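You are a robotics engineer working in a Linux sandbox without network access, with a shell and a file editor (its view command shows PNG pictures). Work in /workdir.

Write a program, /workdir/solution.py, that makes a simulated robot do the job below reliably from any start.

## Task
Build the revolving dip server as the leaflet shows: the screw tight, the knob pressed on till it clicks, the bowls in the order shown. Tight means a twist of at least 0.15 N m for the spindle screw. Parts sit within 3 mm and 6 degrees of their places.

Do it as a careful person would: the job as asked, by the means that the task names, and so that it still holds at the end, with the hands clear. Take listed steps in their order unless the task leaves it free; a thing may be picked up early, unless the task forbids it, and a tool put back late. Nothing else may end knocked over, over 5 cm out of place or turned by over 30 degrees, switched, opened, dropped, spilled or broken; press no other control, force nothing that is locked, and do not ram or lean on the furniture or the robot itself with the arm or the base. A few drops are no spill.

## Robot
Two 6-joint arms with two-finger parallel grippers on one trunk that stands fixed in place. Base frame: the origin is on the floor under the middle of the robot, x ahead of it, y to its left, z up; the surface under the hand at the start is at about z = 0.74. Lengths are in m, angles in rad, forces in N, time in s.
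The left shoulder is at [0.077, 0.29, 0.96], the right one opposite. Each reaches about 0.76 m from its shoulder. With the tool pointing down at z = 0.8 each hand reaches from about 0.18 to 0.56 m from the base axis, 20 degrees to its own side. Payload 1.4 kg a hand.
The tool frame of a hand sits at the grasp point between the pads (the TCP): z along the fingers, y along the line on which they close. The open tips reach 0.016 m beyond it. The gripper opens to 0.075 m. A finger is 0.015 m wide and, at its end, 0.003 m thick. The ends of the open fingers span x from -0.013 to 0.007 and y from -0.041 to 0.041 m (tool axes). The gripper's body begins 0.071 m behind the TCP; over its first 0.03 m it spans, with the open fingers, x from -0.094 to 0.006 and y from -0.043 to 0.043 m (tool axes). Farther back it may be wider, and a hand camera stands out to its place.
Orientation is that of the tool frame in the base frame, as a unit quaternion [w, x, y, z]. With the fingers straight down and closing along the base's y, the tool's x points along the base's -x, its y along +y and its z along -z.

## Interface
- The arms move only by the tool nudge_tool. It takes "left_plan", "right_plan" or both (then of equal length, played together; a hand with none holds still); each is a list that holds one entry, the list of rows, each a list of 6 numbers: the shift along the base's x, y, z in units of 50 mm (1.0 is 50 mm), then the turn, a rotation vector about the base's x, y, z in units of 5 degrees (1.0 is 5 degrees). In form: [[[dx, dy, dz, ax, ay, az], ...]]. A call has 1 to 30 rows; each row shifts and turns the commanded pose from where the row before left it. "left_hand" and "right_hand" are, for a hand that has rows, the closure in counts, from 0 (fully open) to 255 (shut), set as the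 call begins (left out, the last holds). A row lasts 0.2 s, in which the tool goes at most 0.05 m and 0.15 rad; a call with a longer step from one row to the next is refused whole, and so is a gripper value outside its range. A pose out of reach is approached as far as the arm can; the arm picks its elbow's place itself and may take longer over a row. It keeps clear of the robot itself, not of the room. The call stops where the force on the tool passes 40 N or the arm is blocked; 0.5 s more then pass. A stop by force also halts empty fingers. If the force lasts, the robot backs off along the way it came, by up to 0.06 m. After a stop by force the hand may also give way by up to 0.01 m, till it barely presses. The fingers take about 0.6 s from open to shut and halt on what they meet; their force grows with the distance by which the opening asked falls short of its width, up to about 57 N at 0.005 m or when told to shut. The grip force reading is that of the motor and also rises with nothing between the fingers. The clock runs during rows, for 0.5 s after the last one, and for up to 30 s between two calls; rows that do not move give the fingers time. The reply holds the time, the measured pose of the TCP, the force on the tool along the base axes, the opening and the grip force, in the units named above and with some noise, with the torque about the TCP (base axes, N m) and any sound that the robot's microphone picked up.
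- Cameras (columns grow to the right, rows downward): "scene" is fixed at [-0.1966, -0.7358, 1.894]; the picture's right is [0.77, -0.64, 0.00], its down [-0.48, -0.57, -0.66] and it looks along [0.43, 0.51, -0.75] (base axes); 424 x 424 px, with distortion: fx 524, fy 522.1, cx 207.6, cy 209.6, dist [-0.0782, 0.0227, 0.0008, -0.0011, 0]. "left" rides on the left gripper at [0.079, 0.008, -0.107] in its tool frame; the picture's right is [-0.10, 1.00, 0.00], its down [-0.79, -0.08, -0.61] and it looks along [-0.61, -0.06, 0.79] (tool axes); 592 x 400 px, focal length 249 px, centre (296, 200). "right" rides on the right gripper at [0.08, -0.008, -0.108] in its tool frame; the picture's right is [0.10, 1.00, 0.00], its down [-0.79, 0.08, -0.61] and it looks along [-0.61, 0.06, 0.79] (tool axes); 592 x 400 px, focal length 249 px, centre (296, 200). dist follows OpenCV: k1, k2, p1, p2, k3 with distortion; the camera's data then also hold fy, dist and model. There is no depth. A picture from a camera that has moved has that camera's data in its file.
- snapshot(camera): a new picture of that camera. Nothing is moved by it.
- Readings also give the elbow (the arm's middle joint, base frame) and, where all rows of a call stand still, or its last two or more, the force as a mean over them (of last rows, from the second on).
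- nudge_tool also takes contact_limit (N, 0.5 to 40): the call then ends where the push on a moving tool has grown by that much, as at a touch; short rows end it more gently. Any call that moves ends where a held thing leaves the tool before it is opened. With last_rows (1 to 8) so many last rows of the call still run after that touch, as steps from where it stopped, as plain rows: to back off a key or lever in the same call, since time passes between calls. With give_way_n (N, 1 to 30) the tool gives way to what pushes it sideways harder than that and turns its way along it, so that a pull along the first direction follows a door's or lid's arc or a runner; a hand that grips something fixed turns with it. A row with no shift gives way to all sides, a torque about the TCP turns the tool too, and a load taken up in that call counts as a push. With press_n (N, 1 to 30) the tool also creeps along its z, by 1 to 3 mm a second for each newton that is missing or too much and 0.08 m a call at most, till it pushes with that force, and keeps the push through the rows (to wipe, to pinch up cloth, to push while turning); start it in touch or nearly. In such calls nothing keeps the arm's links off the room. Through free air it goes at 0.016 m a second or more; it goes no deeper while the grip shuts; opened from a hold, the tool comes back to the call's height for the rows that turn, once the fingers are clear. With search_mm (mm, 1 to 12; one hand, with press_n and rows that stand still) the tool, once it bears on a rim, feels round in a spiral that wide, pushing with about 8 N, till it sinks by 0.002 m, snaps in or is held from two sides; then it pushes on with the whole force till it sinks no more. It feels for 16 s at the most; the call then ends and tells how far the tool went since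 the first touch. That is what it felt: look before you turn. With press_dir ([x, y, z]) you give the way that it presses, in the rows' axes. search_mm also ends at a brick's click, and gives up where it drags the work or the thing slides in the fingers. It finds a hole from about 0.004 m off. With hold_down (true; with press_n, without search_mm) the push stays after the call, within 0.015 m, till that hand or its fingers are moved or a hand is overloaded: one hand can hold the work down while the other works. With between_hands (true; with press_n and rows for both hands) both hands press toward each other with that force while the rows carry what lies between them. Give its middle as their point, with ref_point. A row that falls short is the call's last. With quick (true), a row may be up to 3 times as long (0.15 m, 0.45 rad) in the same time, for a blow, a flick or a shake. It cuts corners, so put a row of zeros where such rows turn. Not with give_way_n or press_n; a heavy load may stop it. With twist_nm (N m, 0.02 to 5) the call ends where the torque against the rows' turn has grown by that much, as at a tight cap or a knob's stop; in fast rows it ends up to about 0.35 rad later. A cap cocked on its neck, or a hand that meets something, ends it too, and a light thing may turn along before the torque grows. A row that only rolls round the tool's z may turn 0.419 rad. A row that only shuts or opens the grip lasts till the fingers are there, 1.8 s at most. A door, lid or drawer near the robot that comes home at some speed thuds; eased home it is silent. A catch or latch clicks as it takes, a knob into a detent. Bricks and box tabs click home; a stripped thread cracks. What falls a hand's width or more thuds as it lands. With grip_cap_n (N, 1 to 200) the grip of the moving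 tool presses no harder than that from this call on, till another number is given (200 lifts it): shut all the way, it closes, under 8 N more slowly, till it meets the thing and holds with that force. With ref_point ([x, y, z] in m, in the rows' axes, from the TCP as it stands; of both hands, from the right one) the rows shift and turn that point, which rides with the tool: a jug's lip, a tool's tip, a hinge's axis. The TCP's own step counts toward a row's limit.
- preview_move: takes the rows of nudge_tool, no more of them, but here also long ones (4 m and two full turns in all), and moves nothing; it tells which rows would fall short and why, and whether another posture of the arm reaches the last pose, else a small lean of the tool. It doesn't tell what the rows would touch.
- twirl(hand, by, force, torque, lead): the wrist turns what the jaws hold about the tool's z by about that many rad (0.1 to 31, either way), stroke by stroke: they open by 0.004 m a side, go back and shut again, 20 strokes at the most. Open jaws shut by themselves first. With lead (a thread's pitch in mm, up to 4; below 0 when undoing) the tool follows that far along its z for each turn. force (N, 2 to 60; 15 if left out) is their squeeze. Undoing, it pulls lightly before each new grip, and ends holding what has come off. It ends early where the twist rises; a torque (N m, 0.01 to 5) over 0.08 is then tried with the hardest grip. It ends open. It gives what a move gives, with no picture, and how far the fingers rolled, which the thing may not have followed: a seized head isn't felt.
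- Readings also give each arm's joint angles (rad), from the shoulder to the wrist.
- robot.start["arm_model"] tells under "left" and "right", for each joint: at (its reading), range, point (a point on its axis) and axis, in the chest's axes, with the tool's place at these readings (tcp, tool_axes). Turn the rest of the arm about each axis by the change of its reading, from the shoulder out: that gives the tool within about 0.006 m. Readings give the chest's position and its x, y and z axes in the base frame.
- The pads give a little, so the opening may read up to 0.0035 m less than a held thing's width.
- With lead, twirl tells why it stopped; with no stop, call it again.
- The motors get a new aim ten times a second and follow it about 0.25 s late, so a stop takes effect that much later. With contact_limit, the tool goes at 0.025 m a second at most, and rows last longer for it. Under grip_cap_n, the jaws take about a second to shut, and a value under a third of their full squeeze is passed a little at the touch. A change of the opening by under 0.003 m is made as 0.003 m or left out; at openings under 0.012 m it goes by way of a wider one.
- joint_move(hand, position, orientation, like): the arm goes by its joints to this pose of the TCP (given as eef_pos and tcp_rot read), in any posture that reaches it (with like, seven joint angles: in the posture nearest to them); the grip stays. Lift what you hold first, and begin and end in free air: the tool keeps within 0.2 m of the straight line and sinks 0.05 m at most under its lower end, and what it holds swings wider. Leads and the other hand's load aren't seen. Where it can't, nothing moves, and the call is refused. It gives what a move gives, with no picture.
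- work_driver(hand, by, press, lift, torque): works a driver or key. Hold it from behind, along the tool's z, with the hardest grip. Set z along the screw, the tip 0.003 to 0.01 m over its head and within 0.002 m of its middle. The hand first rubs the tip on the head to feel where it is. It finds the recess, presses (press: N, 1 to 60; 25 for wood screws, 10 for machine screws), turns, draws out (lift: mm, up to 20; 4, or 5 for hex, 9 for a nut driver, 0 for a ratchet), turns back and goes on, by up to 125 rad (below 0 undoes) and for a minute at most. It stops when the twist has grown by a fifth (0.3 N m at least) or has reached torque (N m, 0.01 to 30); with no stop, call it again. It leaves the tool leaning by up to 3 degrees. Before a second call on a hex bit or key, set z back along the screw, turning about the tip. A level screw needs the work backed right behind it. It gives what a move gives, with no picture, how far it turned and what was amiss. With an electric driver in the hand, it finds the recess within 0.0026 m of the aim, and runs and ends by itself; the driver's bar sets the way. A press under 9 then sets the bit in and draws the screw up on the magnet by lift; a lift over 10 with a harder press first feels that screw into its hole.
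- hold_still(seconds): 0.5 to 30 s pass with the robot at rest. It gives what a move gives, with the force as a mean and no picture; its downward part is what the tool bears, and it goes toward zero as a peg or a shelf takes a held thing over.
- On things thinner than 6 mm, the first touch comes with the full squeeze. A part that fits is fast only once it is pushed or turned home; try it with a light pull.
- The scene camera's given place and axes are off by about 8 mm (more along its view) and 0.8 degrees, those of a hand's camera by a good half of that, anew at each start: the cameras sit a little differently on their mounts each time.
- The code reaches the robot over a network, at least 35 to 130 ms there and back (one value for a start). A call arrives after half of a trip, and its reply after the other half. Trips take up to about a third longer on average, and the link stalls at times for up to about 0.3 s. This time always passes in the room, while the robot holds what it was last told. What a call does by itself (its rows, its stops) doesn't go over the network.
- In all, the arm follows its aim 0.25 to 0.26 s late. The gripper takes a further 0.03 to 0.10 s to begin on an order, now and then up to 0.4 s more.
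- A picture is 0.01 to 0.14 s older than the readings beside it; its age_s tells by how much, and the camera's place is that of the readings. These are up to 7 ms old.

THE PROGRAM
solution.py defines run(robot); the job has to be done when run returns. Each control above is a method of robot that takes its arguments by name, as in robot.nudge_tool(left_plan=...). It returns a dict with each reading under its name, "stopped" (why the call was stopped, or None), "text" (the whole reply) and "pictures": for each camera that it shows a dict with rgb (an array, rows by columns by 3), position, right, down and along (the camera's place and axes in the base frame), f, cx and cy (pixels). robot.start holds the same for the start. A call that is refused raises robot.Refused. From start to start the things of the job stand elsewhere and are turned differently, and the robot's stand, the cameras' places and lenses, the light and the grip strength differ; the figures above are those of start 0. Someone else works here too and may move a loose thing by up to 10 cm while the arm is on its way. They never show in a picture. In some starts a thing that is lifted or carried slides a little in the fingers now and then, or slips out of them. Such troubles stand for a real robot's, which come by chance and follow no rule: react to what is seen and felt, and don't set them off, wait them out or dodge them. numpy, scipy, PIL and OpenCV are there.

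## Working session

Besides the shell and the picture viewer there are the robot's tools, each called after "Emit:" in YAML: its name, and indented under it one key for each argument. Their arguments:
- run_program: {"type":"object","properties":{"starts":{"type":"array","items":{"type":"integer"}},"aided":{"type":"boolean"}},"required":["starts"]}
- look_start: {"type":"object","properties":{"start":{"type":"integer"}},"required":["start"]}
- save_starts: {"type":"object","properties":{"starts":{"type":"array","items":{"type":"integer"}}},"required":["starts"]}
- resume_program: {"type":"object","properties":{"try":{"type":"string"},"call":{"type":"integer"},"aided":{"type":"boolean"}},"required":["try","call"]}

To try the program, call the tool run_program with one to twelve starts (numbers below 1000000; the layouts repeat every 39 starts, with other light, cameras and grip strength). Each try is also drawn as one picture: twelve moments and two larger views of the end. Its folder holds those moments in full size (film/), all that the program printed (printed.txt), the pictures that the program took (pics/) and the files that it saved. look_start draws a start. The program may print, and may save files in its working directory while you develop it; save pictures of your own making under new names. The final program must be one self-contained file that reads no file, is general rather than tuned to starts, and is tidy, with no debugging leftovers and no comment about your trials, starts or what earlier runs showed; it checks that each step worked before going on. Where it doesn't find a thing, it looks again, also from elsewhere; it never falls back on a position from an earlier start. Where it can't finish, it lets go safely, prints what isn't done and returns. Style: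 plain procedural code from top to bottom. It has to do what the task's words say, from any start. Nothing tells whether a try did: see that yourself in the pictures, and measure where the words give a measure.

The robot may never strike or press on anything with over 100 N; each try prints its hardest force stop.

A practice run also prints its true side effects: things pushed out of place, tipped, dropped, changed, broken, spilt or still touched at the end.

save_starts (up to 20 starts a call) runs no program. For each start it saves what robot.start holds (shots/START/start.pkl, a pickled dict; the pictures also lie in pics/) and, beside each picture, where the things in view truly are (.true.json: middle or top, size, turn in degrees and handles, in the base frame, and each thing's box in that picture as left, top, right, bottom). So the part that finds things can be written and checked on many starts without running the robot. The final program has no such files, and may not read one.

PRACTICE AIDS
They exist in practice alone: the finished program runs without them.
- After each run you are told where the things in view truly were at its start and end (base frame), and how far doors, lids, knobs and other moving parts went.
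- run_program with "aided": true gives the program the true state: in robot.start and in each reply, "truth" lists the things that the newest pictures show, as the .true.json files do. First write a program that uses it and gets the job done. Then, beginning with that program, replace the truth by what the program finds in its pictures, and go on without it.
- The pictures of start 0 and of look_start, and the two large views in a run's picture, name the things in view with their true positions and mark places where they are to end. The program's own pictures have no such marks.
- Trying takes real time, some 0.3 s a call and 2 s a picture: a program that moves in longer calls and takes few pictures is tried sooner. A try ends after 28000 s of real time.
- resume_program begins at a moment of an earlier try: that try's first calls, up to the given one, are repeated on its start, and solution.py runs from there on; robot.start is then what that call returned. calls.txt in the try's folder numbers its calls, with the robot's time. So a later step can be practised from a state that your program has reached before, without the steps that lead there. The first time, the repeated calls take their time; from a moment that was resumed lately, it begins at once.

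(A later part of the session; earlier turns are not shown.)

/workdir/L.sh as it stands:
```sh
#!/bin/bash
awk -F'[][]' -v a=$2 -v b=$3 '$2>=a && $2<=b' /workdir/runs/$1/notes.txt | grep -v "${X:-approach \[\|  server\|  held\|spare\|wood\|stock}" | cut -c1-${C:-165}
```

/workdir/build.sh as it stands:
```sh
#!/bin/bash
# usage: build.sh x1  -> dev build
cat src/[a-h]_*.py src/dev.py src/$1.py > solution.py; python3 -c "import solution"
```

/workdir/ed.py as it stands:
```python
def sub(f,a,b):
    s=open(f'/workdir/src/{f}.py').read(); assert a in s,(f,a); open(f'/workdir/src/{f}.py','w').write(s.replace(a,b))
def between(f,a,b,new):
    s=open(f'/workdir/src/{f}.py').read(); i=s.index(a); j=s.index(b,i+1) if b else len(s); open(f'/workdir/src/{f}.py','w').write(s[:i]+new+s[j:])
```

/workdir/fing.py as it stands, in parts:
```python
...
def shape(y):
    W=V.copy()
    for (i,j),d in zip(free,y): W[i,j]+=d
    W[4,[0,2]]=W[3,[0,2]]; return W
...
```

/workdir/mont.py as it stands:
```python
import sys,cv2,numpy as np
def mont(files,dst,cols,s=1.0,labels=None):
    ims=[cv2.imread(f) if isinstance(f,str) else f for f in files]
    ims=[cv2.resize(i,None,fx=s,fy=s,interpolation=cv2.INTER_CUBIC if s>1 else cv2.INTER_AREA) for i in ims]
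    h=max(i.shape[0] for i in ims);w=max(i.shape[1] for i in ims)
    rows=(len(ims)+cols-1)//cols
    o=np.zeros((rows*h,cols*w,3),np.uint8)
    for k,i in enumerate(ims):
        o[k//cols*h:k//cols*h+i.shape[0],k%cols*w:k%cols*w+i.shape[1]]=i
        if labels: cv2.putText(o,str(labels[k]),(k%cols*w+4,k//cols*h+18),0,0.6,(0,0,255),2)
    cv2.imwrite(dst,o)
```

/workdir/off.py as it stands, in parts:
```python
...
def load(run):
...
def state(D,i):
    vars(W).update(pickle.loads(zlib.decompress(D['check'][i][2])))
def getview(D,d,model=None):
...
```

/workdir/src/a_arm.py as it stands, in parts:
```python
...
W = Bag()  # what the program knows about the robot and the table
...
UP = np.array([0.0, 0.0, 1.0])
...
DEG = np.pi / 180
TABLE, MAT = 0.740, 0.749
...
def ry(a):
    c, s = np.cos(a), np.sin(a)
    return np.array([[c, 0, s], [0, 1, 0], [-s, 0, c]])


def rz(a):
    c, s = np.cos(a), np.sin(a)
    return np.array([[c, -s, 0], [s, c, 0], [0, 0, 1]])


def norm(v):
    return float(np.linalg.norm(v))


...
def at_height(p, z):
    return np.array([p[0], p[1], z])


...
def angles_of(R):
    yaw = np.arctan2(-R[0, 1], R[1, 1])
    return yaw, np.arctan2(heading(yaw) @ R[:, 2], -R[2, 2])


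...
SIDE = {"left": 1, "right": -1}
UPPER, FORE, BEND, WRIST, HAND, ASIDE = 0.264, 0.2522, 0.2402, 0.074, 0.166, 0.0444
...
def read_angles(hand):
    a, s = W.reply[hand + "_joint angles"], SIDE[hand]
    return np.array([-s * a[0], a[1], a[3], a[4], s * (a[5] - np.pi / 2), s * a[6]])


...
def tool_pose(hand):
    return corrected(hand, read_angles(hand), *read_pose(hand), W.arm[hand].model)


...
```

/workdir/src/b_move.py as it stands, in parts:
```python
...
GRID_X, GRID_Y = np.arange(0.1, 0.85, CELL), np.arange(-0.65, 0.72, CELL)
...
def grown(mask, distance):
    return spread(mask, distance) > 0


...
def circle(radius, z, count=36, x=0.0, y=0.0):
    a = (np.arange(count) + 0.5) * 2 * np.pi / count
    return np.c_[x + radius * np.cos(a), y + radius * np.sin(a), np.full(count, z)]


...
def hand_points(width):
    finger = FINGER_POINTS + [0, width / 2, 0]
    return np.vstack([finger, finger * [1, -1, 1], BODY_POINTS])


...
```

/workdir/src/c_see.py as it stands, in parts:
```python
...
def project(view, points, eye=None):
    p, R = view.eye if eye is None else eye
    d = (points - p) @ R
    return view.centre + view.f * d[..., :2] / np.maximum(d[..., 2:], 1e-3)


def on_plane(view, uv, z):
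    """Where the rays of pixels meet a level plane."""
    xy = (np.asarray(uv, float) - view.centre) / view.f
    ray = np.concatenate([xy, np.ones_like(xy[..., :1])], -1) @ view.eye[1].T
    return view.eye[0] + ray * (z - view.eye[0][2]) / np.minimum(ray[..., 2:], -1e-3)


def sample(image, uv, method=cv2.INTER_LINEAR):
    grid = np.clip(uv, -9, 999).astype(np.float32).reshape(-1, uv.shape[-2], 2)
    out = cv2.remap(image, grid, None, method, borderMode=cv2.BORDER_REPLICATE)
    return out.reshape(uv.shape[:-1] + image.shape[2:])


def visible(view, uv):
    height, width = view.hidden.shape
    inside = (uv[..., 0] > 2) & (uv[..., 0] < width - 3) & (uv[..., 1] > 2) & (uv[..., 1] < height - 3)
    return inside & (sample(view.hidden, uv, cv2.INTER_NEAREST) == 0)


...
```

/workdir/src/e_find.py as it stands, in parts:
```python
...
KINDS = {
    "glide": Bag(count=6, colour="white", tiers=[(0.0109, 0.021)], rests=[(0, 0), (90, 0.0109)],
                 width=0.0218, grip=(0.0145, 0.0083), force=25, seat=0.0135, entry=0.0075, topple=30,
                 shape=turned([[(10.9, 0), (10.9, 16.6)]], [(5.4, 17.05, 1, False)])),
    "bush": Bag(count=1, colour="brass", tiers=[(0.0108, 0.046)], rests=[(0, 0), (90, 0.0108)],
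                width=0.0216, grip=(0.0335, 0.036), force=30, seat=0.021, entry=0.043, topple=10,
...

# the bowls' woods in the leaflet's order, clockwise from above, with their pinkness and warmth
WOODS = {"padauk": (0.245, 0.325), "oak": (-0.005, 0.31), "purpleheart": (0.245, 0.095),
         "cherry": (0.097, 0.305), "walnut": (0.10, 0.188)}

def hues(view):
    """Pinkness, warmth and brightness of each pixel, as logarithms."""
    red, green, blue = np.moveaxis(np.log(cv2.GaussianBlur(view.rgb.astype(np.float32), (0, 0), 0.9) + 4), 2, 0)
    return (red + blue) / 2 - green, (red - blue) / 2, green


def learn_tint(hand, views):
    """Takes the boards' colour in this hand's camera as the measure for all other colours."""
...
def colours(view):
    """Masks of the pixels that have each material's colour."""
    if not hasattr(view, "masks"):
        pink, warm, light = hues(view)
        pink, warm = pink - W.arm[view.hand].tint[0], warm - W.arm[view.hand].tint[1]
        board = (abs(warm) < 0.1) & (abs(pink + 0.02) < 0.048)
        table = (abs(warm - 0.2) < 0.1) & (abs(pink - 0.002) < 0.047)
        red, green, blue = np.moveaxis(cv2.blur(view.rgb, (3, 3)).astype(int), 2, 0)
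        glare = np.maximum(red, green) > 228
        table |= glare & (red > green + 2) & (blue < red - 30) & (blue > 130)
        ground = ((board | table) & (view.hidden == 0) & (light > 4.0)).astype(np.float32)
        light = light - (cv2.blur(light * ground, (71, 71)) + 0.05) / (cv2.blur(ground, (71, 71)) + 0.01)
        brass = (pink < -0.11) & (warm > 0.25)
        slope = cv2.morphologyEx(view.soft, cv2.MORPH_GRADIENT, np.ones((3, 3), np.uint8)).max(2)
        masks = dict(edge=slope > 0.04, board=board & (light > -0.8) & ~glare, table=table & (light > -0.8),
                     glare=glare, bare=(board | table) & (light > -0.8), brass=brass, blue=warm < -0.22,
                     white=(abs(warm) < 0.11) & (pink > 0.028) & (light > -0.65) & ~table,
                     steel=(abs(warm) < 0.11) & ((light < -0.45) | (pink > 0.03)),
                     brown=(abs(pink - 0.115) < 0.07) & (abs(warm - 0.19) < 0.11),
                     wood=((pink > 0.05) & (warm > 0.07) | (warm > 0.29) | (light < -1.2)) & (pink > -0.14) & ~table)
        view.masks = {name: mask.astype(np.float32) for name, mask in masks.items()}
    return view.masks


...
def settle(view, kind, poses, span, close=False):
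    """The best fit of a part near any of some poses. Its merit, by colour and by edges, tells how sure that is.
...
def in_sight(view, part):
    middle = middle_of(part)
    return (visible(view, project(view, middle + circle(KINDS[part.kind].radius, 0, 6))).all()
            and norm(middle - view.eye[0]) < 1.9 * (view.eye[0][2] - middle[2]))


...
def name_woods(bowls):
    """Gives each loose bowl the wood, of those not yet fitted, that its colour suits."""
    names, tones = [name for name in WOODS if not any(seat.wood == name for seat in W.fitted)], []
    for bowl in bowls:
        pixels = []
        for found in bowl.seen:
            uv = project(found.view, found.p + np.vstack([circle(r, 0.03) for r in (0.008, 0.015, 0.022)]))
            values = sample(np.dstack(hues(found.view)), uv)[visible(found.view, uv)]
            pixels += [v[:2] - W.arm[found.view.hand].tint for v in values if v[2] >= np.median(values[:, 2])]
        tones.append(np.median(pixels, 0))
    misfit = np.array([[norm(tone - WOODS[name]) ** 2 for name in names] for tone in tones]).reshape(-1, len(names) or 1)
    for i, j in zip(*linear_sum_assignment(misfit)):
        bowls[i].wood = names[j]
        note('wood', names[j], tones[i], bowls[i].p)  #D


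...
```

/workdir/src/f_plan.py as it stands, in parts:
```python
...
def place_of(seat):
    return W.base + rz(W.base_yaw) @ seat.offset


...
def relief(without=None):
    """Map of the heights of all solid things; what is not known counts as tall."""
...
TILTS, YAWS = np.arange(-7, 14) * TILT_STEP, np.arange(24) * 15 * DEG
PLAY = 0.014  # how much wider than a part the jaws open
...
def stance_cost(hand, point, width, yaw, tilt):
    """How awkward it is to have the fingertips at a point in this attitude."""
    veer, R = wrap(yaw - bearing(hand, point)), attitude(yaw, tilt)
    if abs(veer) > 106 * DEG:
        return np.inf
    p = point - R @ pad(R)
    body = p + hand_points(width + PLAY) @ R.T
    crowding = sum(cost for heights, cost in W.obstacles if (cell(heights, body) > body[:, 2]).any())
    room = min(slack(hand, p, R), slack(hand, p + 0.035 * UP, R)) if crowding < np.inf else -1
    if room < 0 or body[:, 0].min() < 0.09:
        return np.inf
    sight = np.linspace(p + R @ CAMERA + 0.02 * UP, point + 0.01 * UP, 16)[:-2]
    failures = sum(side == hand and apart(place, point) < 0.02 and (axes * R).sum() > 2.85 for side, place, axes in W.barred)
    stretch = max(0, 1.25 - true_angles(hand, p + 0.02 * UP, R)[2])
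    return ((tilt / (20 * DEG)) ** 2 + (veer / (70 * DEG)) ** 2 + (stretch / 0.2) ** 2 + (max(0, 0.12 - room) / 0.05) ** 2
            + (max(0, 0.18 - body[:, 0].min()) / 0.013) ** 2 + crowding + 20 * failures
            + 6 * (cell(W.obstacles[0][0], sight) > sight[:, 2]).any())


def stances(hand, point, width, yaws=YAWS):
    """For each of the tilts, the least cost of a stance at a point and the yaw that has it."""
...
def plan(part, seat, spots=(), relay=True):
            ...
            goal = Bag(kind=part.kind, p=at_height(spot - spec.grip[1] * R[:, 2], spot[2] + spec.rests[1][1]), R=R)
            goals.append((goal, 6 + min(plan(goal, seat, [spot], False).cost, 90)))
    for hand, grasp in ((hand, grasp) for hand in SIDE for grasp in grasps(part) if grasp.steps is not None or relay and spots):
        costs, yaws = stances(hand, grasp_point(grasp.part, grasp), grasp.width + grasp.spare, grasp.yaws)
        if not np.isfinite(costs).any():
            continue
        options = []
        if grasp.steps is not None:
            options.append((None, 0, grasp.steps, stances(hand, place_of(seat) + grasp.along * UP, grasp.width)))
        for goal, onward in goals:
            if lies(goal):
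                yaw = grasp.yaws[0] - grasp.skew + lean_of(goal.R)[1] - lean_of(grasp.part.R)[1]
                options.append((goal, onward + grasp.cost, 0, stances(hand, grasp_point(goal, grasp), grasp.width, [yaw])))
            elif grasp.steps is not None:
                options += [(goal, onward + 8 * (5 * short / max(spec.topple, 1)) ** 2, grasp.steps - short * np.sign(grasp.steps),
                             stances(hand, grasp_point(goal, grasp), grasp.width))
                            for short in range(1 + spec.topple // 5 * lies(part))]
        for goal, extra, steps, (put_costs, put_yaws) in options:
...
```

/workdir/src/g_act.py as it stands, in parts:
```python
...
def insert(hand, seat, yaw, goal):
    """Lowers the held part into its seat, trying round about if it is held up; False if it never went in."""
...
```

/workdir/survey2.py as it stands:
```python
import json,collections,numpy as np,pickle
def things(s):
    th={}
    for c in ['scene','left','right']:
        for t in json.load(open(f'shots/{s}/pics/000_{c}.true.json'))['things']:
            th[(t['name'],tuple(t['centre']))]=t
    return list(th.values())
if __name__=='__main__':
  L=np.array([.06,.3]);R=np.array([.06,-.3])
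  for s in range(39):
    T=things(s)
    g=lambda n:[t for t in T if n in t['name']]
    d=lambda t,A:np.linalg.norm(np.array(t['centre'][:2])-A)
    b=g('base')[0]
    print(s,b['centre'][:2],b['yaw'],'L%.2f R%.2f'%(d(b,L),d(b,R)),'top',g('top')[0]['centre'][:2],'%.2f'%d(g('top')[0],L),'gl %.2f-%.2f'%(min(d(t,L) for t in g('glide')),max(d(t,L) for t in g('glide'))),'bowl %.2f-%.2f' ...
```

View /workdir/v/a.png

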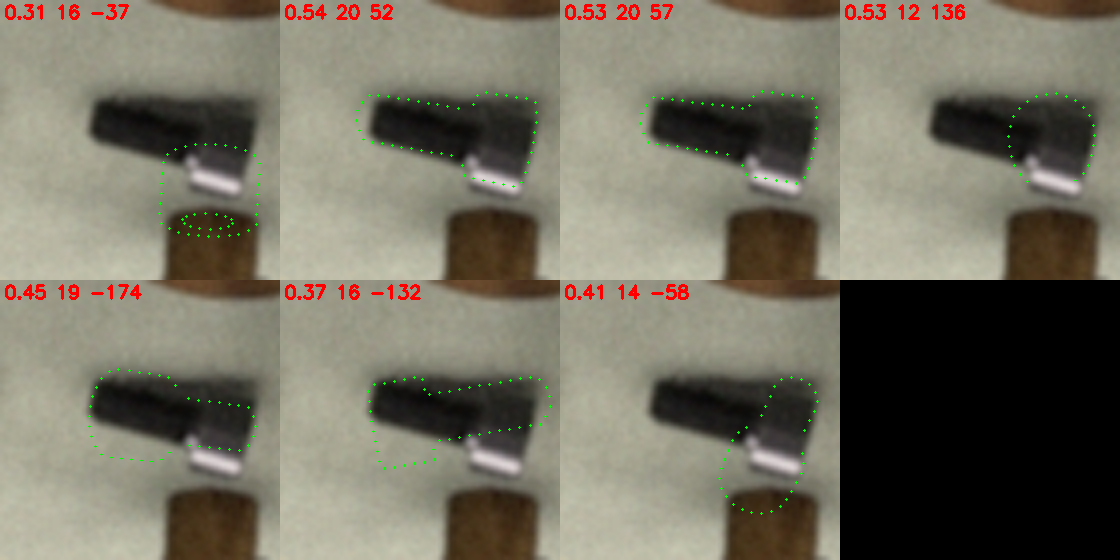

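```bash
cd /workdir && python3 - <<'E'
import sys; sys.path.insert(0,'/workdir')
from ed import *
sub('f_plan','''            options.append((None, 0, grasp.steps, stances(hand, place_of(seat) + grasp.along * UP, grasp.width)))
''','''            put_costs, put_yaws = stances(hand, place_of(seat) + grasp.along * UP, grasp.width)
            unseen = (TILTS > 42 * DEG) * (part.kind == "bush")  # from so low the camera misses the base
            options.append((None, 0, grasp.steps, (put_costs + 40 * unseen, put_yaws)))
''')
E
grep -n "polarity=1)),$" src/e_find.py | cut -c1-150; (timeout 570 python3 det.py '022*' 017_start22 2>&1 | cut -c1-200 &  timeout 570 python3 pl.py 17 30 2>&1 | cut -c1-300; wait)
```

```text
35:                 shape=turned([[(6.2, 18.2), (6.2, 26)], [(1.5, 0), (3.45, 1.5), (3.45, 18.2)]], polarity=1)),
38:                shape=turned([[(23.8, 0), (23.8, 31), (20.5, 36), (14, 40), (4, 42.5)]], polarity=1)),
017_start17 [0.433 0.045 0.74 ] [0.418 0.045 0.74 ] 524 0.014 0.000
   bush l 27 [26 -5 -5]>[0.27 0.11]L; bush l 19 [-48 -35  55]>[0.37 0.57] 33s
017_start30 [0.47  0.125 0.74 ] [0.39  0.075 0.74 ] 299 0.091 0.000
   bush l 21 [26  0  0]>[0.38 0.33]L; bush l 14 [ 55  55 -35]; screw r 17 [17 10 10]>[ 0.33 -0.38]L 23s
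022_start13 15 ['BAD glide 0.94 e16', 'BAD glide 0.89 e16', 'BAD glide 0.89 e16', 'screw 0.74 e14', 'BAD glide 0.60 e462', 'BAD top 1.00 e16'] ['glide 0.56', 'glide 0.54', 'glide 0.53'] che[0.103  0.2
022_start17 16 [] ['glide 0.56', 'glide 0.52', 'screw 0.51'] che[0.0981 0.325 ] oak[-0.0072  0.3038] pad[0.2371 0.3128] pur[0.2283 0.0859] wal[0.1004 0.1912]
022_start21 16 ['BAD screw 0.95 e21', 'BAD bowl 0.90 e23', 'BAD bowl 0.87 e24', 'BAD bowl 0.87 e23', 'BAD glide 0.85 e18', 'BAD washer 0.84 e20', 'BAD glide 0.84 e18', 'BAD glide 0.83 e18', 'BAD bowl 
022_start3 16 [] ['screw 0.51', 'glide 0.49', 'glide 0.47'] che[0.1019 0.3112] oak[-0.0055  0.3043] pad[0.2453 0.3231] pur[0.2551 0.1013] wal[0.1008 0.2023]
022_start30 16 ['bowl 0.69 e4'] ['glide 0.56', 'screw 0.52', 'washer 0.51'] che[0.0994 0.2381] oak[0.011  0.2516] pad[0.2384 0.3226] pur[0.236  0.1059] wal[0.0966 0.1881]
```

```bash
cd /workdir && python3 - <<'E'
import sys; sys.path.insert(0,'/workdir')
from ed import *
sub('f_plan','''    body = p + hand_points(width + PLAY) @ R.T
''','''    points = hand_points(width + PLAY)
    body = p + points @ R.T - 0.006 * (points[:, 2:] < -0.05) * UP
''')
E
cat > t.py <<'E'
from off import *
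rows=[]
for r in sorted(os.path.basename(r) for r in glob.glob('runs/0[12][7912]_*') if os.path.exists(r+'/log.pkl') and r[5:8]>='017'):
    D=load(r); V=[getview(D,d) for d in D['views'] if d['tag']=='survey' or ('look_about' in d['tag'] and d['n']<110)]
    if not V: continue
    for h in SIDE: learn_tint(h,[v for v in V if v.hand==h])
    T={}
    for t in D['truth0']+[t for d in D['views'] if d['n']<110 for t in d['truth'] or []]:
        if 'bowl' in t['name']: T.setdefault(t['name'].split()[0],t)
    out={}
    for w,t in T.items():
        px=[];ls=[]
        for v in V:
            part=Bag(kind='bowl',p=at_height(t['centre'],MAT),R=np.eye(3))
            if not in_sight(v,part): continue
            f=settle(v,'bowl',[(part.p,part.R)],.03); f=settle(v,'bowl',[(f.p,f.R)],.006)
            if f.merit<.5: continue
            H=np.dstack(hues(v))
            uv=project(v,f.p+np.vstack([circle(q,.03) for q in (.008,.015,.022)])); val=sample(H,uv)[visible(v,uv)]
            uv=project(v,f.p+circle(.04,0)); g=sample(H,uv)[visible(v,uv)&(sample(colours(v)['bare'],uv)>.5)]
            g=np.median(g[:,2]) if len(g) else np.nan
            px+=[np.r_[x[:2]-W.arm[v.hand].tint,x[2]-g] for x in val if x[2]>=np.median(val[:,2])]
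        if px: out[w]=np.nanmedian(px,0)
    rows.append(out)
for w in WOODS:
    A=np.array([o[w] for o in rows if w in o]); print(w,len(A),'mean',A.mean(0).round(3),'sd',A.std(0).round(3),'min',A.min(0).round(3),'max',A.max(0).round(3))
print(np.array([o['cherry']-o['walnut'] for o in rows if 'cherry' in o and 'walnut' in o]).round(2).T)
E
timeout 570 python3 t.py
```

```text
padauk 20 mean [ 0.242  0.314 -1.124] sd [0.009 0.035 0.101] min [ 0.225  0.243 -1.343] max [ 0.254  0.402 -0.957]
oak 20 mean [-0.003  0.296 -0.502] sd [0.011 0.027 0.074] min [-0.02   0.247 -0.746] max [ 0.018  0.339 -0.405]
purpleheart 20 mean [ 0.245  0.1   -1.072] sd [0.011 0.011 0.074] min [ 0.228  0.083 -1.258] max [ 0.267  0.123 -0.953]
cherry 20 mean [ 0.097  0.305 -0.683] sd [0.007 0.027 0.105] min [ 0.082  0.238 -0.848] max [ 0.107  0.357 -0.403]
walnut 19 mean [ 0.099  0.194 -0.948] sd [0.004 0.017 0.087] min [ 0.09   0.166 -1.131] max [ 0.104  0.243 -0.792]
[[-0.    0.   -0.    0.01  0.   -0.01 -0.01 -0.    0.    0.   -0.   -0.   -0.   -0.01  0.   -0.   -0.01  0.    0.  ]
 [ 0.11  0.11  0.13  0.08  0.09  0.11  0.16  0.11  0.11  0.09  0.09  0.14  0.11  0.16  0.09  0.13  0.11  0.12  0.05]
 [ 0.24  0.28  0.28  0.25  0.38  0.26  0.12  0.28  0.27  0.17  0.24  0.27  0.44  0.12  0.17  0.13  0.29  0.29  0.58]]
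```

```bash
cd /workdir && python3 - <<'E'
import sys; sys.path.insert(0,'/workdir')
from ed import *
between('e_find',"# the bowls' woods","def hues",'''# the bowls' woods in the leaflet's order, clockwise from above, with their pinkness, warmth and brightness
WOODS = {"padauk": (0.243, 0.315, -1.12), "oak": (-0.003, 0.3, -0.5), "purpleheart": (0.245, 0.1, -1.07),
         "cherry": (0.097, 0.305, -0.68), "walnut": (0.1, 0.193, -0.95)}


''')
sub('e_find','''        view.masks = {name: mask.astype(np.float32) for name, mask in masks.items()}
''','''        view.masks = {name: mask.astype(np.float32) for name, mask in masks.items()}
        view.tones = np.dstack([pink, warm, light]).astype(np.float32)
''')
sub('e_find','''    """Masks of the pixels that have each material's colour."""''','''    """Masks of the pixels that have each material's colour; also notes the hues as they compare with the boards'."""''')
sub('e_find','''            values = sample(np.dstack(hues(found.view)), uv)[visible(found.view, uv)]
            pixels += [v[:2] - W.arm[found.view.hand].tint for v in values if v[2] >= np.median(values[:, 2])]
''','''            values = sample(found.view.tones, uv)[visible(found.view, uv)]
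            pixels += [v for v in values if v[2] >= np.median(values[:, 2])]
''')
sub('e_find','''    misfit = np.array([[norm(tone - WOODS[name]) ** 2 for name in names] for tone in tones]).reshape(-1, len(names) or 1)
    for i, j in zip(*linear_sum_assignment(misfit)):''','''    misfit = [[norm((tone - WOODS[name]) / [0.012, 0.027, 0.11]) ** 2 for name in names] for tone in tones]
    for i, j in zip(*linear_sum_assignment(np.reshape(misfit, (len(tones), len(names))))):''')
E
timeout 570 python3 det.py 022_start30 022_start3 2>&1 | cut -c1-300; ./build.sh xf
```

```text
022_start3 16 [] ['screw 0.51', 'glide 0.49', 'glide 0.47'] che[ 0.1019  0.3112 -0.7206] oak[-0.0055  0.3043 -0.4697] pad[ 0.2453  0.3231 -1.1991] pur[ 0.2551  0.1013 -1.0866] wal[ 0.1009  0.2023 -0.9989]
022_start30 16 ['bowl 0.69 e4'] ['glide 0.56', 'screw 0.52', 'screw 0.51'] che[ 0.0991  0.2397 -0.3771] oak[ 0.0113  0.25   -0.2998] pad[ 0.2389  0.3223 -1.0665] pur[ 0.236   0.105  -1.0032] wal[ 0.0966  0.1875 -0.9396]
```

Emit:
run_program:
  starts: [13,24,27,32,30,35]
  aided: true

```text
start 13: the simulator could not run this start; take another

start 24: the simulator could not run this start; take another

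start 27: the program ran to its end; ended at 1580 s after 940 calls; force stops 0; side effects: none; picture: runs/023_start27/film.png
truly, at the start (base frame, m): server base middle [0.47, 0.109, 0.772], turned -10.0 degrees; ball glide middle [0.436, 0.323, 0.759], turned -39.0 degrees; ball glide middle [0.609, 0.234, 0.751], turned -1.0 degrees; ball glide middle [0.386, 0.517, 0.759], turned 142.0 degrees; ball glide middle [0.509, 0.316, 0.759], turned 16.0 degrees; ball glide middle [0.504, 0.261, 0.759], turned -161.0 degrees; ball glide middle [0.383, 0.288, 0.759], turned -84.0 degrees; spindle bush middle [0.323, -0.085, 0.772], turned -149.0 degrees; server top middle [0.576, 0.51, 0.765], turned 35.0 degrees; stepped washer middle [0.355, -0.16, 0.759], turned -90.0 degrees; walnut dip bowl middle [0.502, -0.214, 0.764], turned -40.0 degrees; cherry dip bowl middle [0.605, -0.285, 0.764], turned -90.0 degrees; purpleheart dip bowl middle [0.61, -0.089, 0.764], turned -172.0 degrees; oak dip bowl middle [0.401, -0.071, 0.764], turned -146.0 degrees; padauk dip bowl middle [0.605, -0.195, 0.764], turned -90.0 degrees; spindle screw middle [0.425, -0.16, 0.754], turned 68.0 degrees
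truly, at the end (base frame, m): server base middle [0.39, 0.077, 0.772], turned 7.0 degrees; server top middle [0.39, 0.078, 0.791], turned -13.0 degrees; stepped washer middle [0.391, 0.078, 0.81], turned -94.0 degrees; walnut dip bowl middle [0.45, 0.131, 0.796], turned -98.0 degrees; cherry dip bowl middle [0.358, 0.152, 0.796], turned -30.0 degrees; purpleheart dip bowl middle [0.311, 0.072, 0.796], turned -128.0 degrees; oak dip bowl middle [0.373, 0.001, 0.796], turned -179.0 degrees; padauk dip bowl middle [0.458, 0.038, 0.796], turned -62.0 degrees; spindle screw middle [0.39, 0.077, 0.809], turned -34.0 degrees; dome knob middle [0.39, 0.078, 0.815], turned -4.0 degrees; blue tee hex key middle [0.432, -0.24, 0.797], turned -90.0 degrees; first server parts board middle [0.527, 0.399, 0.744], turned -92.0 degrees; second server parts board middle [0.48, -0.19, 0.764], turned -90.0 degrees
The dip server is built.

start 32: the program ran to its end; ended at 2056 s after 1258 calls; force stops 0; side effects: none; picture: runs/023_start32/film.png
truly, at the start (base frame, m): server base middle [0.511, -0.059, 0.772], turned -9.0 degrees; ball glide middle [0.42, 0.415, 0.751], turned 180.0 degrees; ball glide middle [0.386, 0.345, 0.759], turned -135.0 degrees; ball glide middle [0.376, 0.239, 0.759], turned -30.0 degrees; ball glide middle [0.392, 0.192, 0.759], turned -90.0 degrees; ball glide middle [0.402, 0.114, 0.759], turned -95.0 degrees; ball glide middle [0.418, 0.233, 0.759], turned 35.0 degrees; spindle bush middle [0.386, -0.43, 0.772], turned 3.0 degrees; server top middle [0.568, 0.255, 0.765], turned -90.0 degrees; stepped washer middle [0.405, -0.31, 0.759], turned -90.0 degrees; walnut dip bowl middle [0.563, -0.355, 0.764], turned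 83.0 degrees; cherry dip bowl middle [0.655, -0.435, 0.764], turned -90.0 degrees; purpleheart dip bowl middle [0.655, -0.255, 0.764], turned -90.0 degrees; oak dip bowl middle [0.482, -0.479, 0.764], turned -132.0 degrees; padauk dip bowl middle [0.655, -0.345, 0.764], turned -90.0 degrees; spindle screw middle [0.445, -0.278, 0.754], turned -89.0 degrees
truly, at the end (base frame, m): server base middle [0.421, -0.001, 0.772], turned -9.0 degrees; server top middle [0.421, -0.001, 0.791], turned -134.0 degrees; stepped washer middle [0.421, -0.001, 0.81], turned -30.0 degrees; walnut dip bowl middle [0.456, 0.072, 0.796], turned -160.0 degrees; cherry dip bowl middle [0.363, 0.055, 0.796], turned -60.0 degrees; purpleheart dip bowl middle [0.351, -0.038, 0.796], turned -46.0 degrees; oak dip bowl middle [0.436, -0.079, 0.796], turned -43.0 degrees; padauk dip bowl middle [0.501, -0.011, 0.796], turned -58.0 degrees; spindle screw middle [0.421, -0.001, 0.809], turned 3.0 degrees; dome knob middle [0.421, -0.001, 0.815], turned 151.0 degrees; blue tee hex key middle [0.482, -0.39, 0.797], turned -90.0 degrees; second server parts board middle [0.53, -0.34, 0.764], turned -90.0 degrees; first server parts board middle [0.53, 0.25, 0.744], turned -90.0 degrees; finishing pyramid middle [0.619, 0.657, 0.9], turned 90.0 degrees
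The dip server is built.

start 30: the simulator could not run this start; take another

start 35: the simulator could not run this start; take another
```

```bash
cd /workdir && ls -la runs | grep 023; ls runs/023_start13 2>/dev/null | head; N=40 python3 rep.py '023*'; free -m; df -h /workdir | tail -1; du -sh runs; ps aux --sort=-rss | head -5 | cut -c1-150
```

```text
drwxr-xr-x  4 agent agent 4096 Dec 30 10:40 023_start13
drwxr-xr-x  4 agent agent 4096 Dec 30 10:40 023_start24
drwxr-xr-x  4 agent agent 4096 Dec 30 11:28 023_start27
drwxr-xr-x  4 agent agent 4096 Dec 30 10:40 023_start30
drwxr-xr-x  4 agent agent 4096 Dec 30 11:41 023_start32
drwxr-xr-x  4 agent agent 4096 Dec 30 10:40 023_start35
pics
printed.txt
solution.py
/workdir/runs/023_start13 no notes
/workdir/runs/023_start24 no notes
023_start27 | The dip server is built. | [940] 2901s strokes ['174', '94', '60', '15'] 5.80 snap
     117:dragged [0.3863 0.0734 0.74 ] [0.3871 0.0735 0; 288:stage glide; 293:refind glide NONE; 293:SEARCH glide; 355:stage glide; 380:stage glide 
/workdir/runs/023_start30 no notes
023_start32 | The dip server is built. | [1258] 3618s strokes ['80', '145', '17', '17'] 7.23 snap
     117:dragged [0.4421 0.0086 0.74 ] [0.4409 0.0028 0; 280:stage glide; 286:!  ['the left forearm leant on something, up to 12 N']; 287:!  ['the left forearm leant on something, up to 14 N']; 288:!  ['the left forearm leant on something, up to 14 N']; 289:!  ['the left forearm leant on something, up to 18 N']; 289:NOT TAKEN [ 1. -1.3 28.1] 0.0357; 290:!  ['the left forearm leant on something, up to 18 N']; 291:!  ['the left forearm leant on something, up to 18 N']; 292:stage glide; 316:stage glide; 428:retry bush; 436:retry bush; 447:retry bush; 457:retry bush; 468:retry bush; 476:retry bush; 490:retry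 bush; 491:NOT IN bush; 546:retry bush; 562:retry bush; 586:retry bush; 603:retry bush; 614:retry bush; 626:retry bush; 635:retry bush; 637:NOT IN bush; 753:stage screw 
/workdir/runs/023_start35 no notes
               total        used        free      shared  buff/cache   available
Mem:            3984         277        3789          13          83        3707
Swap:              0           0           0
/dev/vda        252G  3.4G   78G   5% /
1.9G	runs
USER       PID %CPU %MEM    VSZ   RSS TTY      STAT START   TIME COMMAND
root         1  0.3  0.3  66204 14084 ?        S<Ll 00:05   2:47 /process_api --firecracker-init --addr 0.0.0.0:2024 --max-ws-buffer-size 32768 --bloc
agent    10249  0.0  0.1   7112  4232 ?        R    13:03   0:00 ps aux --sort=-rss
agent    10251  0.0  0.0   7696  3448 ?        S    13:03   0:00 cut -c1-150
```

```bash
cd /workdir; ./L.sh 023_start32 270 320 | cut -c1-150; ./L.sh 023_start32 405 460 | cut -c1-150
```

```text
[270]    lowered left [465.1 -53.3 780.5] F [-1.9, 0.7, 3.5] w 0.0207 gf 24.3000
[272]    lowered glide err [16.3  2.1 -0.3] tilt 0 0 z [0.754, 0.775] believed [0.5 0.2 1.4] true [ 0.2 -0.3  1.7]
[277]    sits 0.89 34 0.55 [ 0.4 -0.2  1.6] [-0.007 -0.004  0.001]
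[277]    released glide err [16.9  1.4  0.3] tilt 0 0 z [0.754, 0.775]
[277] ===== 5 glide t=404
[280]    refind 0.85 50 [-0.3  2.8 -0.2] [90. 88.]
[280]    ball -0.47 0.11 [-0.1977 -0.1041  0.0585]
[280] move glide left 21.8 [0.431 0.411 0.751] [ 88. -25.  15.  45.   0.] [0.568 0.452 0.74 ]
[285]    refind 0.98 40 [-0.7 -0.7  0.1] [90. 91.]
[285]    refind glide err [11.   6.3 -0.3] tilt 90 90 z [0.74, 0.761]
[286] ! None ['the left forearm leant on something, up to 12 N']
[287] ! None ['the left forearm leant on something, up to 14 N']
[288] ! None ['the left forearm leant on something, up to 14 N']
[289] ! None ['the left forearm leant on something, up to 18 N']
[289]    shut left [431.9 423.4 789.7] F [-2.9, -3.4, 5.8] w 0.0357 gf 0.0000
[289] NOT TAKEN [ 1.  -1.3 28.1] 0.0357
[290] ! None ['the left forearm leant on something, up to 18 N']
[291] ! None ['the left forearm leant on something, up to 18 N']
[292] move glide left 29.7 [0.431 0.411 0.751] [91.  0. 75.  0.  0.] [0.428 0.302 0.76 ]
[297]    refind 0.73 54 [ 2.4 -3.9 -1.5] [ 90. -95.]
[297]    refind glide err [13.4  2.4 -1.8] tilt 90 90 z [0.74, 0.761]
[302]    shut left [431.7 414.9 755.3] F [-0.5, -0.2, 0.1] w 0.0211 gf 23.4000
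[302]    grasp [-1.  -1.5 -4.3]
[306]    lifted glide err [12.5  4.8  0.3] tilt 91 89 z [0.761, 0.784]
[316]    refind 0.82 48 [-2.3  2.  -0. ] [90. 73.]
[316]    ball -0.48 0.06 [-0.1026 -0.0575  0.0372]
[316] move glide left 20.8 [0.425 0.304 0.76 ] [ 73. -30. -60.  35.   0.] [ 0.393 -0.14   0.74 ]
[405]    hover bush err [13.   2.6  0.6] tilt 2 1 z [0.809, 0.857] believed [-0.4 -1.  49.3] true [ 1.  -0.8 48.7]
[409]    lowered right [442.7   7.6 820.5] F [-0.1, -0.2, 1.3] w 0.0211 gf 28.2000
[411]    lowered bush err [13.2  1.9  0.2] tilt 2 2 z [0.775, 0.822] believed [-0.2 -0.1 15. ] true [ 1.4  0.5 14.9]
[416]    hover bush err [13.1  2.1  1.1] tilt 0 3 z [0.809, 0.856] believed [ 0.4  1.1 49.8] true [ 1.8  1.9 48.7]
[420]    hover bush err [13.8  1.8  1.2] tilt 4 1 z [0.808, 0.856] believed [-1.4 -0.2 48.9] true [-0.3  0.8 47.7]
[423]    hover bush err [13.5  1.4  0.8] tilt 3 0 z [0.807, 0.854] believed [-0.4 -0.4 47.5] true [ 0.8  1.  46.6]
[426]    lowered right [443.9   9.3 835. ] F [3.3, 1.4, 8.0] w 0.0205 gf 29.5000
[428]    lowered bush err [13.   2.1  0.8] tilt 3 1 z [0.79, 0.838] believed [-0.6 -0.4 31. ] true [ 0.9  0.2 30.2]
[433]    hover bush err [13.   1.7  0.9] tilt 4 0 z [0.807, 0.855] believed [ 1.5  1.3 47.6] true [ 2.8  2.9 46.6]
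[434]    lowered right [446.3  11.9 848.8] F [4.4, 4.6, 5.7] w 0.0205 gf 29.4000
[436]    lowered bush err [13.5  2.   0.5] tilt 4 0 z [0.803, 0.851] believed [ 1.9  2.3 43.6] true [ 2.8  3.9 43.1]
[442]    hover bush err [13.4  2.3  0.8] tilt 3 0 z [0.809, 0.857] believed [-1.  -0.2 49.8] true [-0.2  1.  49. ]
[445]    lowered right [443.5   8.6 835.3] F [1.3, 1.4, 5.1] w 0.0205 gf 29.4000
[447]    lowered bush err [13.1  1.5  1. ] tilt 3 0 z [0.79, 0.838] believed [-0.7 -0.4 31. ] true [ 0.9  1.1 30. ]
[452]    hover bush err [13.7  1.9  0.7] tilt 3 0 z [0.807, 0.854] believed [-0.4  0.7 47.3] true [-0.3  2.  46.6]
[455]    lowered right [442.7   9.2 836. ] F [1.6, 0.8, 7.5] w 0.0205 gf 29.5000
[457]    lowered bush err [12.9  2.   0.5] tilt 3 0 z [0.791, 0.839] believed [-0.6 -0.4 31.9] true [-0.2  1.  31.4]
```

View /workdir/runs/023_start32/film.png

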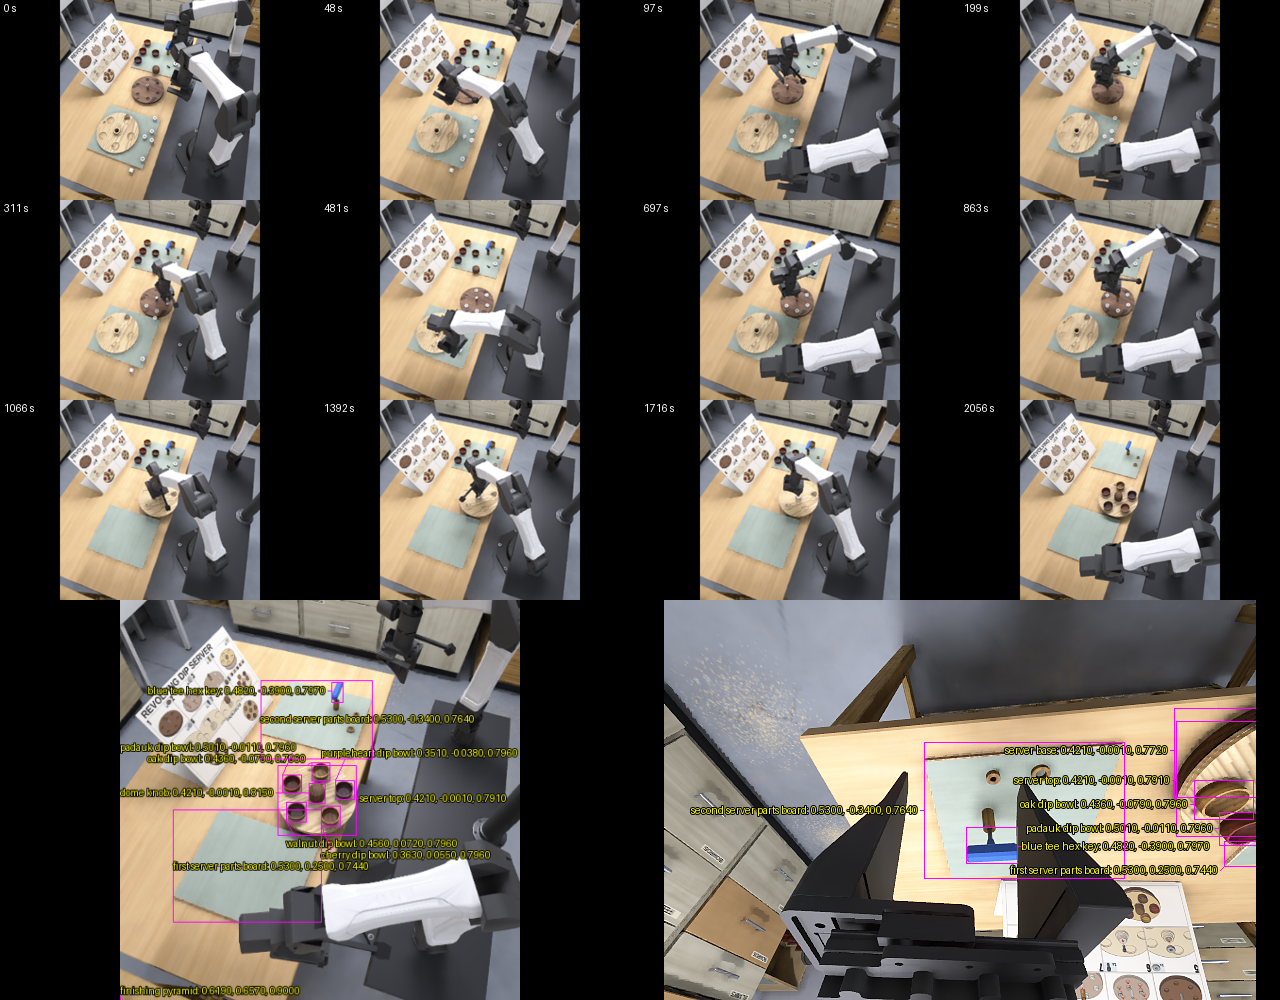

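```bash
cd /workdir && cat > t.py <<'E'
from off import *
D=load('023_start32')
for l in D['log']:
    if l['n'] in (283,284,286,287,289,291,302):
        W.reply=l['r']; q=read_angles('left'); p,R=tool_pose('left')
        w=p-R@[ASIDE,0,HAND]; pitch=rz(q[0])@ry(q[1]+q[2]+q[3]-np.pi)
        print(l['n'],q.round(2),'tcp',p.round(3),'w5',w.round(3),'w4',(w+WRIST*pitch[:,2]).round(3),'elbow',l['r']['left_elbow'],np.degrees(angles_of(R)).round(),l['r']['left_force'])
names={}
from survey2 import things
for s in range(39):
    T=things(s); T=list(T.values()) if isinstance(T,dict) else T
    for t in T:
        if not any(k in t['name'].split()[-1] for k in list(KINDS)+['base','key','board']): names.setdefault(t['name'],[]).append((s,t['centre'],t['size']))
for k,v in names.items(): print(k,len(v),v[:2])
E
python3 t.py; grep -l "leant" runs/*/notes.txt
```

```text
283 [ 0.54  1.    1.25  1.25 -0.37  0.97] tcp [0.432 0.426 0.795] w5 [0.435 0.537 0.926] w4 [0.457 0.55  0.995] elbow [0.2678, 0.4243, 1.103] [ 88. -25.] [0.3, -0.2, 0.9]
284 [ 0.54  1.    1.25  1.25 -0.37  0.97] tcp [0.432 0.426 0.795] w5 [0.435 0.537 0.926] w4 [0.457 0.55  0.995] elbow [0.2678, 0.4243, 1.103] [ 88. -25.] [0.1, -0.2, 1.8]
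286 [ 0.54  0.98  1.3   1.2  -0.38  1.01] tcp [0.432 0.424 0.791] w5 [0.432 0.534 0.923] w4 [0.453 0.547 0.992] elbow [0.266, 0.423, 1.1061] [ 90. -25.] [1.6, 0.5, 2.4]
287 [ 0.54  0.98  1.3   1.18 -0.37  1.01] tcp [0.433 0.425 0.789] w5 [0.431 0.534 0.922] w4 [0.452 0.546 0.992] elbow [0.2659, 0.422, 1.1069] [ 90. -25.] [0.7, -1.7, 3.5]
289 [ 0.54  0.98  1.3   1.2  -0.38  1.02] tcp [0.432 0.423 0.79 ] w5 [0.431 0.533 0.922] w4 [0.452 0.546 0.991] elbow [0.2659, 0.422, 1.1069] [ 90. -25.] [-2.9, -3.4, 5.8]
291 [ 0.54  0.98  1.3   1.23 -0.37  1.02] tcp [0.427 0.422 0.795] w5 [0.429 0.534 0.925] w4 [0.451 0.548 0.994] elbow [0.265, 0.4228, 1.108] [ 90. -26.] [0.5, -1.5, -1.8]
302 [ 0.38  0.83  1.6   0.83 -0.01  1.12] tcp [0.432 0.415 0.755] w5 [0.436 0.461 0.921] w4 [0.444 0.464 0.994] elbow [0.2589, 0.3801, 1.139] [85. -1.] [-0.5, -0.2, 0.1]
runs/023_start32/notes.txt
```

```bash
cd /workdir && python3 - <<'E'
from off import *
D=load('023_start32')
ims=[cv2.resize(cv2.imread(D['run']+'/pics/000_scene.png'),None,fx=1.2,fy=1.2)]+[cv2.imread(D['by'][n]['file']) for n in (280,285)]
mont([cv2.copyMakeBorder(i,0,510-i.shape[0],0,592-i.shape[1],0) for i in ims],'v/a.png',3,0.8,['scene','280','285'])
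E
```

```text
(no output)
```

View /workdir/v/a.png

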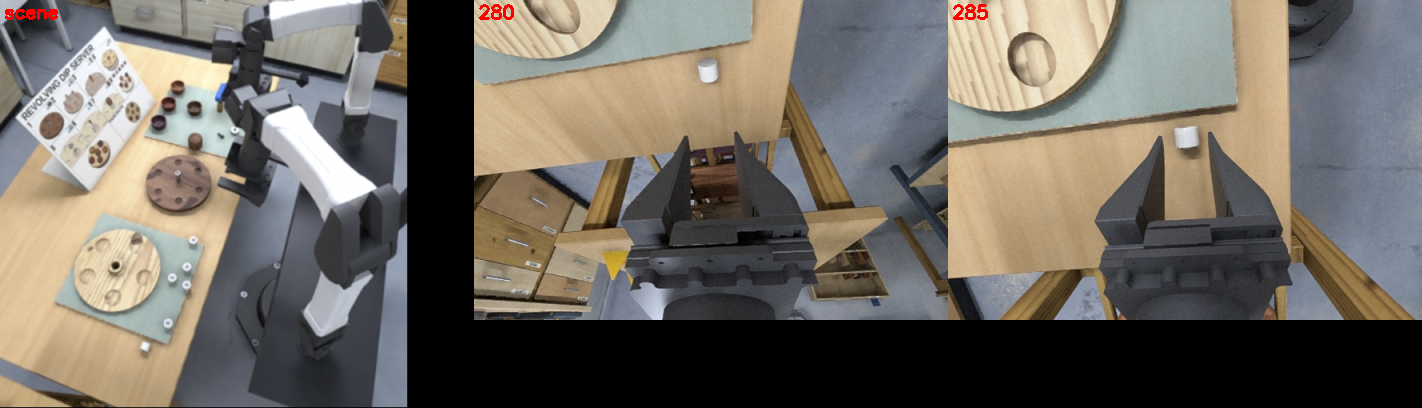

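```bash
cd /workdir && cat > t.py <<'E'
from off import *
D=load('023_start32'); v=getview(D,280,D['by'][280]['model'])
print('side',on_plane(v,np.array([[105,290],[185,282],[420,262],[512,258]]),.88).round(3),'table',on_plane(v,np.array([[5,218],[200,195],[385,172]]),.74).round(3))
ims=[];labs=[]
for r in ('023_start32','023_start27','022_start3','022_start13'):
    D=load(r); state(D,0); h=relief()
    im=cv2.applyColorMap(np.clip((h-.73)*2000,0,255).astype(np.uint8),cv2.COLORMAP_VIRIDIS); im[grown(W.region,.003)&~W.region]=(0,0,255)
    ims.append(np.ascontiguousarray(im[::-1,::-1])); labs.append(r)
    j=np.nonzero(W.region[(GRID_X>W.middle[0]-.05)&(GRID_X<W.middle[0]+.1)].mean(0)>.5)[0]; i=np.nonzero(W.region.mean(1)>.3)[0]
    print(r,W.middle.round(3),'region y',GRID_Y[j[[0,-1]]].round(3),'x',GRID_X[i[[0,-1]]].round(3))
mont(ims,'v/a.png',2,1.0,labs)
E
python3 t.py; grep -h -o "finishing pyramid middle [^]]*\]" -r runs/*/printed.txt | sort | uniq -c; python3 - <<'E'
import pickle,glob
for r in sorted(glob.glob('/workdir/runs/02[1-3]*/log.pkl')):
    D=pickle.load(open(r,'rb')); o={}
    for d in D['views']:
        for t in d['truth'] or []:
            if 'pyramid' in t['name'] or 'drawing' in t['name'] or 'leaflet' in t['name']: o[t['name']]=t['centre']
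    print(r.split('/')[3],o,[t['centre'] for t in D['truth0'] if 'base' in t['name']])
E
```

```text
side [[0.649 0.537 0.88 ]
 [0.56  0.533 0.88 ]
 [0.333 0.533 0.88 ]
 [0.25  0.542 0.88 ]] table [[0.907 0.563 0.74 ]
 [0.588 0.562 0.74 ]
 [0.326 0.56  0.74 ]]
023_start32 [ 0.517 -0.046  0.74 ] region y [-0.65   0.572] x [0.32  0.848]
023_start27 [0.475 0.105 0.74 ] region y [-0.518  0.717] x [0.255 0.803]
022_start3 [0.374 0.087 0.74 ] region y [-0.51   0.717] x [0.155 0.703]
022_start13 [ 0.446 -0.046  0.74 ] region y [-0.65   0.567] x [0.148 0.775]
021_start13 {} [[0.452, -0.049, 0.772]]
021_start21 {'leaflet': [0.86, -0.103, 0.873]} [[0.528, -0.023, 0.772]]
021_start27 {} [[0.47, 0.109, 0.772]]
021_start3 {} [[0.368, 0.091, 0.772]]
021_start34 {} [[0.589, -0.037, 0.772]]
022_start13 {} [[0.452, -0.049, 0.772]]
022_start17 {} [[0.441, 0.047, 0.772]]
022_start21 {'leaflet': [0.86, -0.103, 0.873], 'finishing pyramid': [0.619, 0.657, 0.9], 'workshop drawing': [0.39, 0.78, 0.88]} [[0.528, -0.023, 0.772]]
022_start3 {} [[0.368, 0.091, 0.772]]
022_start30 {} [[0.476, 0.12, 0.772]]
023_start27 {} [[0.47, 0.109, 0.772]]
023_start32 {} [[0.511, -0.059, 0.772]]
```

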